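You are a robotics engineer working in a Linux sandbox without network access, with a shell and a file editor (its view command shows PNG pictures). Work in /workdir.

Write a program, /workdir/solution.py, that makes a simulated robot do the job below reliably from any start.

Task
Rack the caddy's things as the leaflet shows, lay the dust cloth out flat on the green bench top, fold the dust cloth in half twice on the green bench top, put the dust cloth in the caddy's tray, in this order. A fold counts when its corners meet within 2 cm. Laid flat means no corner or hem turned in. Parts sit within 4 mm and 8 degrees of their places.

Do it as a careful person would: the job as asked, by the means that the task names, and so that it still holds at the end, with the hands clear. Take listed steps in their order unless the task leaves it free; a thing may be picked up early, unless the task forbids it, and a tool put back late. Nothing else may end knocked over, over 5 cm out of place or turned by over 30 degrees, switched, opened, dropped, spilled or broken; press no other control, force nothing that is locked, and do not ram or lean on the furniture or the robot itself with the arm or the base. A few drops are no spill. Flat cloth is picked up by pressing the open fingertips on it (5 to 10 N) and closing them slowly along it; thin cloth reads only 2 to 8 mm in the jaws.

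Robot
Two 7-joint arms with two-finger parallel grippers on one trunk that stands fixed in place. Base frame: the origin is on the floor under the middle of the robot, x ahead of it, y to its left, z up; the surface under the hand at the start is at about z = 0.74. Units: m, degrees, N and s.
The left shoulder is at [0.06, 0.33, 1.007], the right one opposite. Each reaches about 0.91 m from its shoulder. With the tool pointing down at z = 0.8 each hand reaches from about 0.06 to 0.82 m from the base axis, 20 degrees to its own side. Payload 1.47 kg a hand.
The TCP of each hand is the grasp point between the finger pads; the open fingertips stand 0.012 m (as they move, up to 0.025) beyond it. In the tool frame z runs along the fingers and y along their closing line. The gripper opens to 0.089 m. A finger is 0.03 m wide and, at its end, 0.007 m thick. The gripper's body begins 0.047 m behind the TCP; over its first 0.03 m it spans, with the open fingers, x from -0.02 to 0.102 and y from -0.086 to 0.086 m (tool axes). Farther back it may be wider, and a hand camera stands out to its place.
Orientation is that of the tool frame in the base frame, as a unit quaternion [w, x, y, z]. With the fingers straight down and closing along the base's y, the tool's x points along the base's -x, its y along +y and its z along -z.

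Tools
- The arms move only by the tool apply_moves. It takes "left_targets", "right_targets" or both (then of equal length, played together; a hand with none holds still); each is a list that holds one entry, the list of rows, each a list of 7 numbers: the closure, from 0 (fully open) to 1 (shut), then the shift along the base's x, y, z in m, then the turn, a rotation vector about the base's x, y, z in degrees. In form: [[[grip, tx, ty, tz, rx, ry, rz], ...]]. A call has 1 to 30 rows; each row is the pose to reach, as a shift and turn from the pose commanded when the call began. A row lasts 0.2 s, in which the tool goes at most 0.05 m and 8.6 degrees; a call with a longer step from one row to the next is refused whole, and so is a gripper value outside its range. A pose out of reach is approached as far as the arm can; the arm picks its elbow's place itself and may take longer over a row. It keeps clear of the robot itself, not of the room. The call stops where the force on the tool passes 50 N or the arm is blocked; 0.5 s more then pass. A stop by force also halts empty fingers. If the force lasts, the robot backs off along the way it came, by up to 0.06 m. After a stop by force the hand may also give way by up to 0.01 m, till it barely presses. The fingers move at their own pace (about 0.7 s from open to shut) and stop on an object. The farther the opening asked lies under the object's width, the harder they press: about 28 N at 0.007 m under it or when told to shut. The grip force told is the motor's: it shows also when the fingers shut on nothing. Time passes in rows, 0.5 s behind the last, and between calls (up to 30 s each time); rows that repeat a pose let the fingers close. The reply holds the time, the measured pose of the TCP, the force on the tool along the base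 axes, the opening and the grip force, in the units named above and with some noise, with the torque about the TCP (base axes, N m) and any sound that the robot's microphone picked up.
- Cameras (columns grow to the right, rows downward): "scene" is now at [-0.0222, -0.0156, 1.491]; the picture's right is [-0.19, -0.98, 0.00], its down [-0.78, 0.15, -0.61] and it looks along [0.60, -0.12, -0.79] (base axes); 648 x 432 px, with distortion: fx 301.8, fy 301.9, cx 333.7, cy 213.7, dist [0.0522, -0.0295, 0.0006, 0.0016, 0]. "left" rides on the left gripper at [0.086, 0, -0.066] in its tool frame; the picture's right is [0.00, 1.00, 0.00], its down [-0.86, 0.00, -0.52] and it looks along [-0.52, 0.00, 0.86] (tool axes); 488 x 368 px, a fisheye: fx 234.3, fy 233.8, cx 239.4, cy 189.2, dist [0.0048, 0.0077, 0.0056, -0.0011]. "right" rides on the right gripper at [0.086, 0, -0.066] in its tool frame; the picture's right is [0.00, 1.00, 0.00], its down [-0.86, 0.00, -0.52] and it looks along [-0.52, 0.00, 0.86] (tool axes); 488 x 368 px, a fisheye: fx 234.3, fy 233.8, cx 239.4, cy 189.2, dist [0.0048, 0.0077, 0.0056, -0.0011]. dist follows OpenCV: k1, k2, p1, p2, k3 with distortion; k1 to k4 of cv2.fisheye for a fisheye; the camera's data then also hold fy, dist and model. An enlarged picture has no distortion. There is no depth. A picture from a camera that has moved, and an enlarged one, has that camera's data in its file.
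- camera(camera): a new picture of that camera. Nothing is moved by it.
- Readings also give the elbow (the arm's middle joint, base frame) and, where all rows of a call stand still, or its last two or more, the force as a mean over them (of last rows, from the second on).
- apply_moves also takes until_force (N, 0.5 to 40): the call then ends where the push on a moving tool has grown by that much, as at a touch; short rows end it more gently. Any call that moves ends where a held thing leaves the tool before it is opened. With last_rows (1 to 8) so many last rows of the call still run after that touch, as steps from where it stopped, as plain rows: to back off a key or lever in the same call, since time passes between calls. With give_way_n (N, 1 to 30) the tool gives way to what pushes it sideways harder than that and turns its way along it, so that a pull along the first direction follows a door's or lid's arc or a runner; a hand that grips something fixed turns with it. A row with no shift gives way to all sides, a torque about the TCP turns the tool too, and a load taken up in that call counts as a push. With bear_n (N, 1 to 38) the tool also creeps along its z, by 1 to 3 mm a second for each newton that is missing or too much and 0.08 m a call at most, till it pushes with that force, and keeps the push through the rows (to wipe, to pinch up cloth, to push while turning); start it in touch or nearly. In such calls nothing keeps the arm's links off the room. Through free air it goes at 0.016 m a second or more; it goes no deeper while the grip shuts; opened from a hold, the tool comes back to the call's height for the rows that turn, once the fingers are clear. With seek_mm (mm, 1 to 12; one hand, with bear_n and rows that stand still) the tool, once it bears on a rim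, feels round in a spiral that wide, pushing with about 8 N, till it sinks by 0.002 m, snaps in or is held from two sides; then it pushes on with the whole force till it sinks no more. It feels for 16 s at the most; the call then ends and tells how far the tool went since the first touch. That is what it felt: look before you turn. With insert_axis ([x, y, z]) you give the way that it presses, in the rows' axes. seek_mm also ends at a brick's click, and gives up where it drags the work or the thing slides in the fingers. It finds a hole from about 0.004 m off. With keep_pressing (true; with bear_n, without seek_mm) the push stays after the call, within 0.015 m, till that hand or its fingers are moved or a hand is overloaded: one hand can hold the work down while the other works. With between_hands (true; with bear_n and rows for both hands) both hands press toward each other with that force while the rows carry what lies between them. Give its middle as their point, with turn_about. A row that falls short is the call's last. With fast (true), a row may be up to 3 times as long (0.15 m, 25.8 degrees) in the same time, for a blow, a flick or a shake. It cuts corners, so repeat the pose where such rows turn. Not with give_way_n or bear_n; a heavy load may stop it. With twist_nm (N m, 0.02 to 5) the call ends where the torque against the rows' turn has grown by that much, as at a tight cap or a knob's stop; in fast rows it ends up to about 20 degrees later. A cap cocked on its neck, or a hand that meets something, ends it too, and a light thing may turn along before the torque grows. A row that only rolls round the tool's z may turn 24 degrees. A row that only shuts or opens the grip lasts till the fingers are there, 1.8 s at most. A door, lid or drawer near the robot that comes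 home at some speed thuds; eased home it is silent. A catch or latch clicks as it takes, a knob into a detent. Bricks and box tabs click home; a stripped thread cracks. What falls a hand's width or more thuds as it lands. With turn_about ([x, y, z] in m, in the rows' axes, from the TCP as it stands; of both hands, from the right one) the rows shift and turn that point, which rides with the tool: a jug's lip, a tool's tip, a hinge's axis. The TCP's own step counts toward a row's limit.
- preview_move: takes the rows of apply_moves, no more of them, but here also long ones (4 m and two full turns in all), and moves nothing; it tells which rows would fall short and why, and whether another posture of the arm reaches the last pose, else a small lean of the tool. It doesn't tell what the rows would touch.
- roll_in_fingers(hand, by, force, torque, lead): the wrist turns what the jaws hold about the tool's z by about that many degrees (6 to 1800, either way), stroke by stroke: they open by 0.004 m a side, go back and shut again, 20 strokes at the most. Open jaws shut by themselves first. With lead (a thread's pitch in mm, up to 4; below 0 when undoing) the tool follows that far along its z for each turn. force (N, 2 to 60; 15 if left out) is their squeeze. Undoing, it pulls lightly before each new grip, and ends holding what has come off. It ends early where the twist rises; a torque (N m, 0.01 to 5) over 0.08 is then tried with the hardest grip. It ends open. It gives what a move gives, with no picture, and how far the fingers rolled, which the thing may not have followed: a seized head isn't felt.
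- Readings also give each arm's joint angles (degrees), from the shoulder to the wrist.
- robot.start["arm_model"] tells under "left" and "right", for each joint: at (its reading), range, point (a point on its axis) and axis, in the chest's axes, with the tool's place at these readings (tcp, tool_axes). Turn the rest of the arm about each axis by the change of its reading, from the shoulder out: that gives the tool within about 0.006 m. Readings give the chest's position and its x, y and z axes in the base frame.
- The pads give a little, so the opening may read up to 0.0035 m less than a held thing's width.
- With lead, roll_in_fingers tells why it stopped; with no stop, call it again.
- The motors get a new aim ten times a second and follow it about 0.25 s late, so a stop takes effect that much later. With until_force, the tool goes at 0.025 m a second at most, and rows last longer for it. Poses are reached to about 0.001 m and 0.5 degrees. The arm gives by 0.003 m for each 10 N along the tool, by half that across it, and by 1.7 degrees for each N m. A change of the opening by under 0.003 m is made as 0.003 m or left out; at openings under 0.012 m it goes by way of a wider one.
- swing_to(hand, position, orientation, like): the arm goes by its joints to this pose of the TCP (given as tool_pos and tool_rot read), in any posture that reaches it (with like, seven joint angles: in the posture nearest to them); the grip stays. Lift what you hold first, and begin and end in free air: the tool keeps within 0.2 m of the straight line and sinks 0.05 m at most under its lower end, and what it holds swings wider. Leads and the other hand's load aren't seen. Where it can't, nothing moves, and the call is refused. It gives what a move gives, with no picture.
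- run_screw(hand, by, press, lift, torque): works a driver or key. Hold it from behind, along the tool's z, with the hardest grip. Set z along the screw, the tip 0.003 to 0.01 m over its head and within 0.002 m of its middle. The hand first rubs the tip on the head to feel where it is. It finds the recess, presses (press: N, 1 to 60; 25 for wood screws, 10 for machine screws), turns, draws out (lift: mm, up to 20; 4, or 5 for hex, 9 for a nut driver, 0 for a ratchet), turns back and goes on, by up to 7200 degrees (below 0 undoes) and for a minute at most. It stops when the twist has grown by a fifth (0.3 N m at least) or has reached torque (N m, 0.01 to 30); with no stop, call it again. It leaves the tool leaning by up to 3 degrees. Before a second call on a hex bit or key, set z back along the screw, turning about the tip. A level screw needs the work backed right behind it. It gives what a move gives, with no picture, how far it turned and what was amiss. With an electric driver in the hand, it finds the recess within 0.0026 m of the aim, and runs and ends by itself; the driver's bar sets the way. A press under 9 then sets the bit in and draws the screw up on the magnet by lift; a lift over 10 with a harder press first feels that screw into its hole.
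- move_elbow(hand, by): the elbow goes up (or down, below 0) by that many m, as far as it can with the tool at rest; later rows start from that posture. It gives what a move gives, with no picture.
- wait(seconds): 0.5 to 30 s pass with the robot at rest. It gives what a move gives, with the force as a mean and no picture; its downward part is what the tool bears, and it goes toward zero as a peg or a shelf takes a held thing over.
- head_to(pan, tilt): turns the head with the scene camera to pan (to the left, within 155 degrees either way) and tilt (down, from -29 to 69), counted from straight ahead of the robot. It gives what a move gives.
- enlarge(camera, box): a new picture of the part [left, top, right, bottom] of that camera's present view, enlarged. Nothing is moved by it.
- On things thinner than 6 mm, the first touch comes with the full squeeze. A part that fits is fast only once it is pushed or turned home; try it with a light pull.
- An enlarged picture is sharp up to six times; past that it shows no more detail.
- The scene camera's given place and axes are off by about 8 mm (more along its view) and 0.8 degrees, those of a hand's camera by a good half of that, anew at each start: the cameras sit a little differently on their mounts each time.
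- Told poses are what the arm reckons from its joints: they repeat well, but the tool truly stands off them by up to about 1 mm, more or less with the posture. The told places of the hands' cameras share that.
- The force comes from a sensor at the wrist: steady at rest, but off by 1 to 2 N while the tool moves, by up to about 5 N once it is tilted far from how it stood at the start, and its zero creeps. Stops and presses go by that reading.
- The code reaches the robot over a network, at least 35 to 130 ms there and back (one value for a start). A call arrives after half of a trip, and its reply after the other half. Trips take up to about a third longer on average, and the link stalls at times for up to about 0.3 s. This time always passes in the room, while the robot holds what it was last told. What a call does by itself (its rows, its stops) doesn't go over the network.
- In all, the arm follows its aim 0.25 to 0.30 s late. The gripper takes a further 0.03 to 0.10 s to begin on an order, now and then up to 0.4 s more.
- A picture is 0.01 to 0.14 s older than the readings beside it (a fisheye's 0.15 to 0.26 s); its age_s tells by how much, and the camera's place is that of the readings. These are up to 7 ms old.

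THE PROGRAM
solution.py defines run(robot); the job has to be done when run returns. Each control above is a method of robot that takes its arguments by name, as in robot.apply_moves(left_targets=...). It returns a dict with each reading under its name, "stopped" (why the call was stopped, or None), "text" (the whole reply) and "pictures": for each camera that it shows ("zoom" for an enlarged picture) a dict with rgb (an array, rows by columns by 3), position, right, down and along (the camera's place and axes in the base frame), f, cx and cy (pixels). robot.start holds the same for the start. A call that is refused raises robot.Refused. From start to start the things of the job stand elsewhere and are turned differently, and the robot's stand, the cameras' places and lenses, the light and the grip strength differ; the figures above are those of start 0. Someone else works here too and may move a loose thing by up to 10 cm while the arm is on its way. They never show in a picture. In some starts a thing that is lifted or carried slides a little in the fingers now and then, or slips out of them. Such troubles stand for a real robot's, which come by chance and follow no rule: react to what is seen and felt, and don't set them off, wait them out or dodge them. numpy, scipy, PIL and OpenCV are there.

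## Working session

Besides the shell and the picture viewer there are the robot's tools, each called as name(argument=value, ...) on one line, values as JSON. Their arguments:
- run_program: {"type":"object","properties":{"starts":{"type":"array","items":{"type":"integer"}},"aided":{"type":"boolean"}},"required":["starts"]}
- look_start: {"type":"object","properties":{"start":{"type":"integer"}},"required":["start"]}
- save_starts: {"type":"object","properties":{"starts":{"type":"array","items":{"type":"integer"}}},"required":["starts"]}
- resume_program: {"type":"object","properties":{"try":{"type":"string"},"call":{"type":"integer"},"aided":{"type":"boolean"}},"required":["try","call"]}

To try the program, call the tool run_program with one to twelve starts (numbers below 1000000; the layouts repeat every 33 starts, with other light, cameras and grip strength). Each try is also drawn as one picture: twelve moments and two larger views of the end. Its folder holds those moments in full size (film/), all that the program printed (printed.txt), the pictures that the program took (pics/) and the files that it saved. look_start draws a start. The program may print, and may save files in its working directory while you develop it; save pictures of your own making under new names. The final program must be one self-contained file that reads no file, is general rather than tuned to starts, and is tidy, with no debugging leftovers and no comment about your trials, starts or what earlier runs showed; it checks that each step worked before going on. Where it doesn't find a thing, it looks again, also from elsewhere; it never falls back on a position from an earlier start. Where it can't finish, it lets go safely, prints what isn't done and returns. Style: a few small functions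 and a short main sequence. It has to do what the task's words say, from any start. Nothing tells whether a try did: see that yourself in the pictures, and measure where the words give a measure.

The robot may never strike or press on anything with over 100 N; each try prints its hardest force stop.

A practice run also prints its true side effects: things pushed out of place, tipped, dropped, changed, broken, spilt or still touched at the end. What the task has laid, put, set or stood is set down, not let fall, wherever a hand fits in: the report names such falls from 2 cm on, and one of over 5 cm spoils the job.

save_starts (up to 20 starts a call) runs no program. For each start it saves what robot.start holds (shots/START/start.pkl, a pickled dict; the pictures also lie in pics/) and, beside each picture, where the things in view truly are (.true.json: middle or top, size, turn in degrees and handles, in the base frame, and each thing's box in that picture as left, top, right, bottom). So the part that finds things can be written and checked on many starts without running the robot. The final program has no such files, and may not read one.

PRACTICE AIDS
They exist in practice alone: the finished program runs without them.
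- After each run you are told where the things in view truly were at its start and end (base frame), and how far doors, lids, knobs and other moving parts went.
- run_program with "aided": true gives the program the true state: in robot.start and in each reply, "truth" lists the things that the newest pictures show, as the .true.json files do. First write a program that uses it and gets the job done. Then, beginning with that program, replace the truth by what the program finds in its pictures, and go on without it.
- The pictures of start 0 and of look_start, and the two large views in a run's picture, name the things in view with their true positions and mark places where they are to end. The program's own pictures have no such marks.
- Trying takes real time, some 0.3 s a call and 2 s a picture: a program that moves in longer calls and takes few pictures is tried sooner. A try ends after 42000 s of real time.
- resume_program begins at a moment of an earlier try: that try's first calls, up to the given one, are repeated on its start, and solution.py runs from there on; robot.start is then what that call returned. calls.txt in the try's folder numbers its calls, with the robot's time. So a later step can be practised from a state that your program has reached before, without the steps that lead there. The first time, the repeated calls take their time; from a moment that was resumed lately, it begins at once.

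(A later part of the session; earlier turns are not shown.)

View /tmp/crease.png

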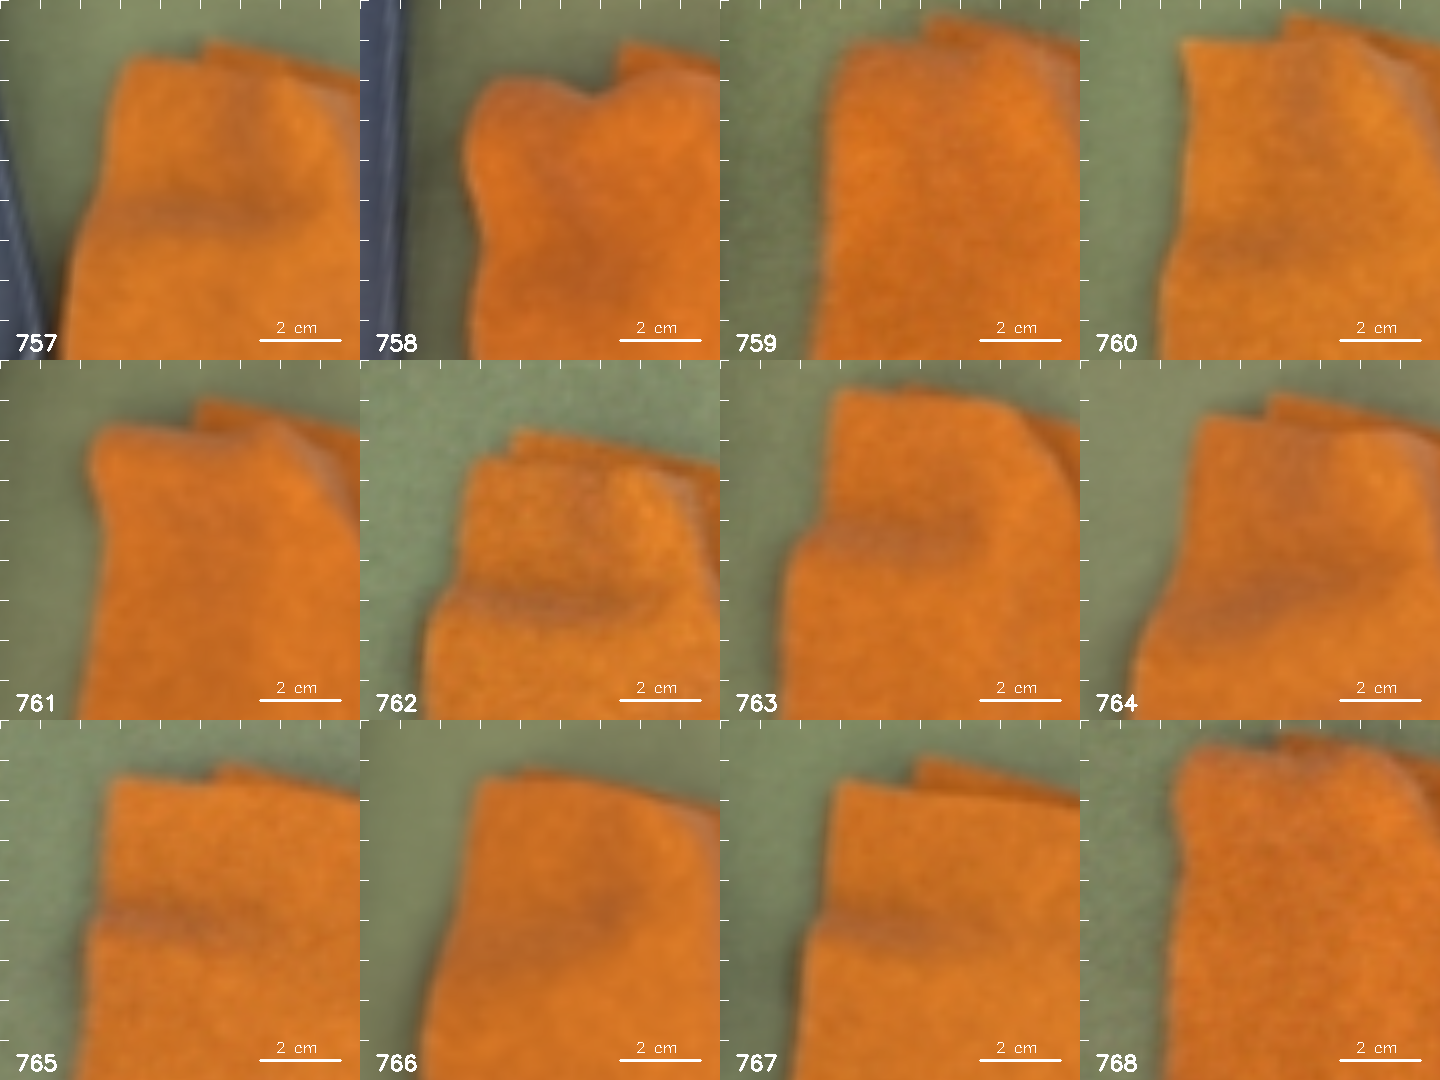

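```bash
cd /workdir; for r in 069 070 071; do for d in runs/${r}_start*; do echo $d $(stat -c %y $d/solution.py | cut -c12-19) $(stat -c %y $d/calls.txt | cut -c12-19) $(stat -c %y $d/pics/000_scene.png | cut -c12-19) $(stat -c %y $d/film.png | cut -c12-19); done; done | tail -26; for r in $(ls runs | cut -c1-3 | sort -u | tail -22); do d=$(ls -d runs/${r}_*|head -1); echo $r $(ls -d runs/${r}_*|wc -l) $(stat -c %y $d/film.png | cut -c6-19) $(grep -h "far_goal = " $d/solution.py | cut -c1-110); done; nproc; sed -n 1089,1156p solution.py
```

```text
runs/069_start1145 19:34:06 00:00:00 00:00:00 00:00:00
runs/069_start1150 19:34:50 00:00:00 00:00:00 00:00:00
runs/070_start745 20:06:35 00:00:00 00:00:00 00:00:00
runs/070_start746 20:06:35 00:00:00 00:00:00 00:00:00
runs/070_start747 20:07:15 00:00:00 00:00:00 00:00:00
runs/070_start748 20:07:17 00:00:00 00:00:00 00:00:00
runs/070_start749 20:06:35 00:00:00 00:00:00 00:00:00
runs/070_start750 20:06:35 00:00:00 00:00:00 00:00:00
runs/070_start751 20:07:15 00:00:00 00:00:00 00:00:00
runs/070_start752 20:06:35 00:00:00 00:00:00 00:00:00
runs/070_start753 20:07:17 00:00:00 00:00:00 00:00:00
runs/070_start754 20:06:35 00:00:00 00:00:00 00:00:00
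runs/070_start755 20:07:18 00:00:00 00:00:00 00:00:00
runs/070_start756 20:07:15 00:00:00 00:00:00 00:00:00
runs/071_start757 21:18:04 00:00:00 00:00:00 00:00:00
runs/071_start758 21:18:00 00:00:00 00:00:00 00:00:00
runs/071_start759 21:17:58 00:00:00 00:00:00 00:00:00
runs/071_start760 21:17:12 00:00:00 00:00:00 00:00:00
runs/071_start761 21:17:13 00:00:00 00:00:00 00:00:00
runs/071_start762 21:17:13 00:00:00 00:00:00 00:00:00
runs/071_start763 21:17:12 00:00:00 00:00:00 00:00:00
runs/071_start764 21:17:12 00:00:00 00:00:00 00:00:00
runs/071_start765 21:18:00 00:00:00 00:00:00 00:00:00
runs/071_start766 21:17:59 00:00:00 00:00:00 00:00:00
runs/071_start767 21:18:01 00:00:00 00:00:00 00:00:00
runs/071_start768 21:17:13 00:00:00 00:00:00 00:00:00
050 12 01-01 00:00:00 far_goal = Pose(*mirrored(far, (-0.002, -0.009)), far.yaw - 180, width=0)
051 12 01-01 00:00:00 far_goal = Pose(*mirrored(far, FAR_SPRING), far.yaw - 180, width=0)
052 12 01-01 00:00:00 far_goal = Pose(*mirrored(far, (-0.005, -0.006)), far.yaw - 180, width=0)
053 1 01-01 00:00:00 far_goal = Pose(*mirrored(far, (-0.005, -0.006)), far.yaw - 180, width=0)
054 12 01-01 00:00:00 far_goal = Pose(*mirrored(far, (-0.005, -0.004)), far.yaw - 180, width=0)
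055 1 01-01 00:00:00 far_goal = Pose(*mirrored(far, (-0.005, -0.004)), far.yaw - 180, width=0) far_goal = Pose(*mirrored(far, (-0.005, -0.006)), far.yaw - 180, width=0)
056 5 01-01 00:00:00 far_goal = Pose(*mirrored(far, (-0.005, -0.004)), far.yaw - 180, width=0)
057 9 01-01 00:00:00 far_goal = Pose(*mirrored(far, (-0.005, -0.008)), far.yaw - 180, width=0)
058 12 01-01 00:00:00 far_goal = Pose(*mirrored(far, (-0.005, -0.008)), far.yaw - 180, width=0)
059 12 01-01 00:00:00 far_goal = Pose(*mirrored(far, (-0.007, -0.013)), far.yaw - 180, width=0)
060 12 01-01 00:00:00 far_goal = Pose(*mirrored(far, (-0.005, -0.013)), far.yaw - 180, width=0)
061 1 01-01 00:00:00 far_goal = Pose(*mirrored(far, (-0.005, -0.013)), far.yaw - 180, width=0)
062 12 01-01 00:00:00 far_goal = Pose(*mirrored(far, (-0.005, -0.013)), far.yaw - 180, width=0)
063 12 01-01 00:00:00 far_goal = Pose(*mirrored(far, (-0.005, -0.013)), far.yaw - 180, width=0)
064 12 01-01 00:00:00 far_goal = Pose(*mirrored(far, (-0.005, -0.013)), far.yaw - 180, width=0)
065 12 01-01 00:00:00 far_goal = Pose(*mirrored(far, (-0.005, -0.013)), far.yaw - 180, width=0)
066 1 01-01 00:00:00 far_goal = Pose(*mirrored(far, (-0.005, -0.013)), far.yaw - 180, width=0) far_goal = Pose(*mirrored(far, (-0.005, -0.013)), far.yaw - 180, width=0)
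067 1 01-01 00:00:00 far_goal = Pose(*mirrored(far, (-0.005, -0.013)), far.yaw - 180, width=0) far_goal = Pose(*mirrored(far, (P['fx'], P['fy'])), far.yaw - 180, width=0)
068 1 01-01 00:00:00 far_goal = Pose(*mirrored(far, (-0.005, -0.013)), far.yaw - 180, width=0) far_goal = Pose(*mirrored(far, (P['fx'], P['fy'])), far.yaw - 180, width=0)
069 12 01-01 00:00:00 far_goal = Pose(*mirrored(far, (-0.005, -0.013)), far.yaw - 180, width=0) far_goal = Pose(*mirrored(far, SPRING), far.yaw - 180, width=0)
070 12 01-01 00:00:00 far_goal = Pose(*mirrored(far, (-0.009, -0.013)), far.yaw - 180, width=0)
071 12 01-01 00:00:00 far_goal = Pose(*mirrored(far, (-0.006, -0.013)), far.yaw - 180, width=0)
2


def pinch_middle(rig, outline):
    """Pinches the spread cloth up at both ends of its middle line."""
    middles = {hand: (outline.corner(NEAR, side) + outline.corner(FAR, side)) / 2 for hand, side in SIDE.items()}
    way = heading(middles["left"] - middles["right"])
    holds = {hand: pressing(hand, middles[hand] - side * FLAP * unit(way), BENCH_Z + 0.002, way + 90 * side + 90, PINCH)
             for hand, side in SIDE.items()}
    pinch(rig, holds, gap=0.012)


def fold_once(rig, zone):
    """Lifts the cloth by its middle line and lays it away from the robot, the right corners jutting over the edge.

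    The right hand keeps hold of the crease. Gives the frame of the middle of the hems.
    """
    start, hang, askew = poses(rig), (CLOTH - PINCH) / 2, -7
    half = distance(start["left"].xy, start["right"].xy) / 2

    def pair(x, z, yaw):
        middle = (zone.edge + x - 0.007, zone.y, yaw)
        return {hand: in_reach(hand, Pose(*placed((0, side * half), middle), BENCH_Z + z, yaw - 90 * side, width=0))
                for hand, side in SIDE.items()}

    rig.move({hand: in_reach(hand, pose.but(z=BENCH_Z + hang + 0.025)) for hand, pose in start.items()}, step=0.02)
    rig.move(pair(-0.025, hang + 0.02, 0), step=0.025, rest=1)
    follow(rig, [pair(-0.022, hang - 0.03, 0), pair(0.03, hang - 0.045, 0),
                 pair(hang - 0.045, 0.04, askew), pair(hang, 0.012, askew)], step=0.02)
    check_cloth_held(rig, SIDE)
    free_crease(rig, "left")
    return np.r_[placed((-hang - 0.003, 0), (zone.edge + hang - 0.007, zone.y, askew)), askew]


def free_crease(rig, hand):
    """Lets a pinched crease go and strokes it down."""
    rig.move({hand: rig.pose(hand).but(width=0.024)}, rest=1)
    pose = rig.pose(hand)
    stroke = ((0, 0.008), (0.03, 0.012), (0.03, 0.06))
    rig.move({hand: [in_reach(hand, pose.moved(x * AWAY, z)) for x, z in stroke]}, step=0.012)


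def hem_hold(hand, zone, y):
    """A hold on hems at the bench's edge, as flat as the robot's table and its other arm let the wrist be."""
    other_arm = SHOULDER[hand][:2] * (1, -1)
    room = zone.edge - max(0.135, other_arm[0] + 0.034 + np.sqrt(max(0.125 ** 2 - (y - other_arm[1]) ** 2, 0)))
    lean = np.degrees(np.arcsin(np.clip(room / 0.27, 0.47, 0.77)))
    return Pose(zone.edge - 0.004, y, BENCH_Z + np.interp(lean, (28, 50), (0.008, 0.002)), 90, lean, 0, 0)


def grip_hem(rig, hand, hold):
    """Comes up under the hems that jut over the edge and shuts on their faces."""
    wide = with_width(hold, 0.085, -AWAY)
    rig.swing(hand, wide.moved((-0.02, 0.06 * SIDE[hand]), 0.1), ELBOW_OUT[hand])
    under = ((-0.03, 0.07), (-0.03, -0.02), (-0.018, -0.042), (-0.002, -0.042))
    up = ((-0.002, -0.032), (-0.008, -0.022), (-0.009, -0.013), (-0.003, -0.007), (0, -0.002), (0, 0))
    rig.move({hand: [wide.moved(x * AWAY, z) for x, z in under]}, step=0.02)
    rig.move({hand: [wide.moved(x * AWAY, z) for x, z in up]}, step=0.005)
    rig.move({hand: [with_width(hold, width, -AWAY) for width in np.linspace(0.075, 0, 7)]}, rest=2)
    check_cloth_held(rig, [hand])


def free_hem(rig, hand, back):
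    """Opens the upper finger and draws the lower one out from under the hems."""
    opened = with_width(rig.pose(hand), 0.03, back)
    rig.move({hand: opened}, rest=1)
    rig.move({hand: [opened.moved(x * back, z) for x, z in ((0.015, 0), (0.03, 0.02), (0.035, 0.06))]}, step=0.01)
```

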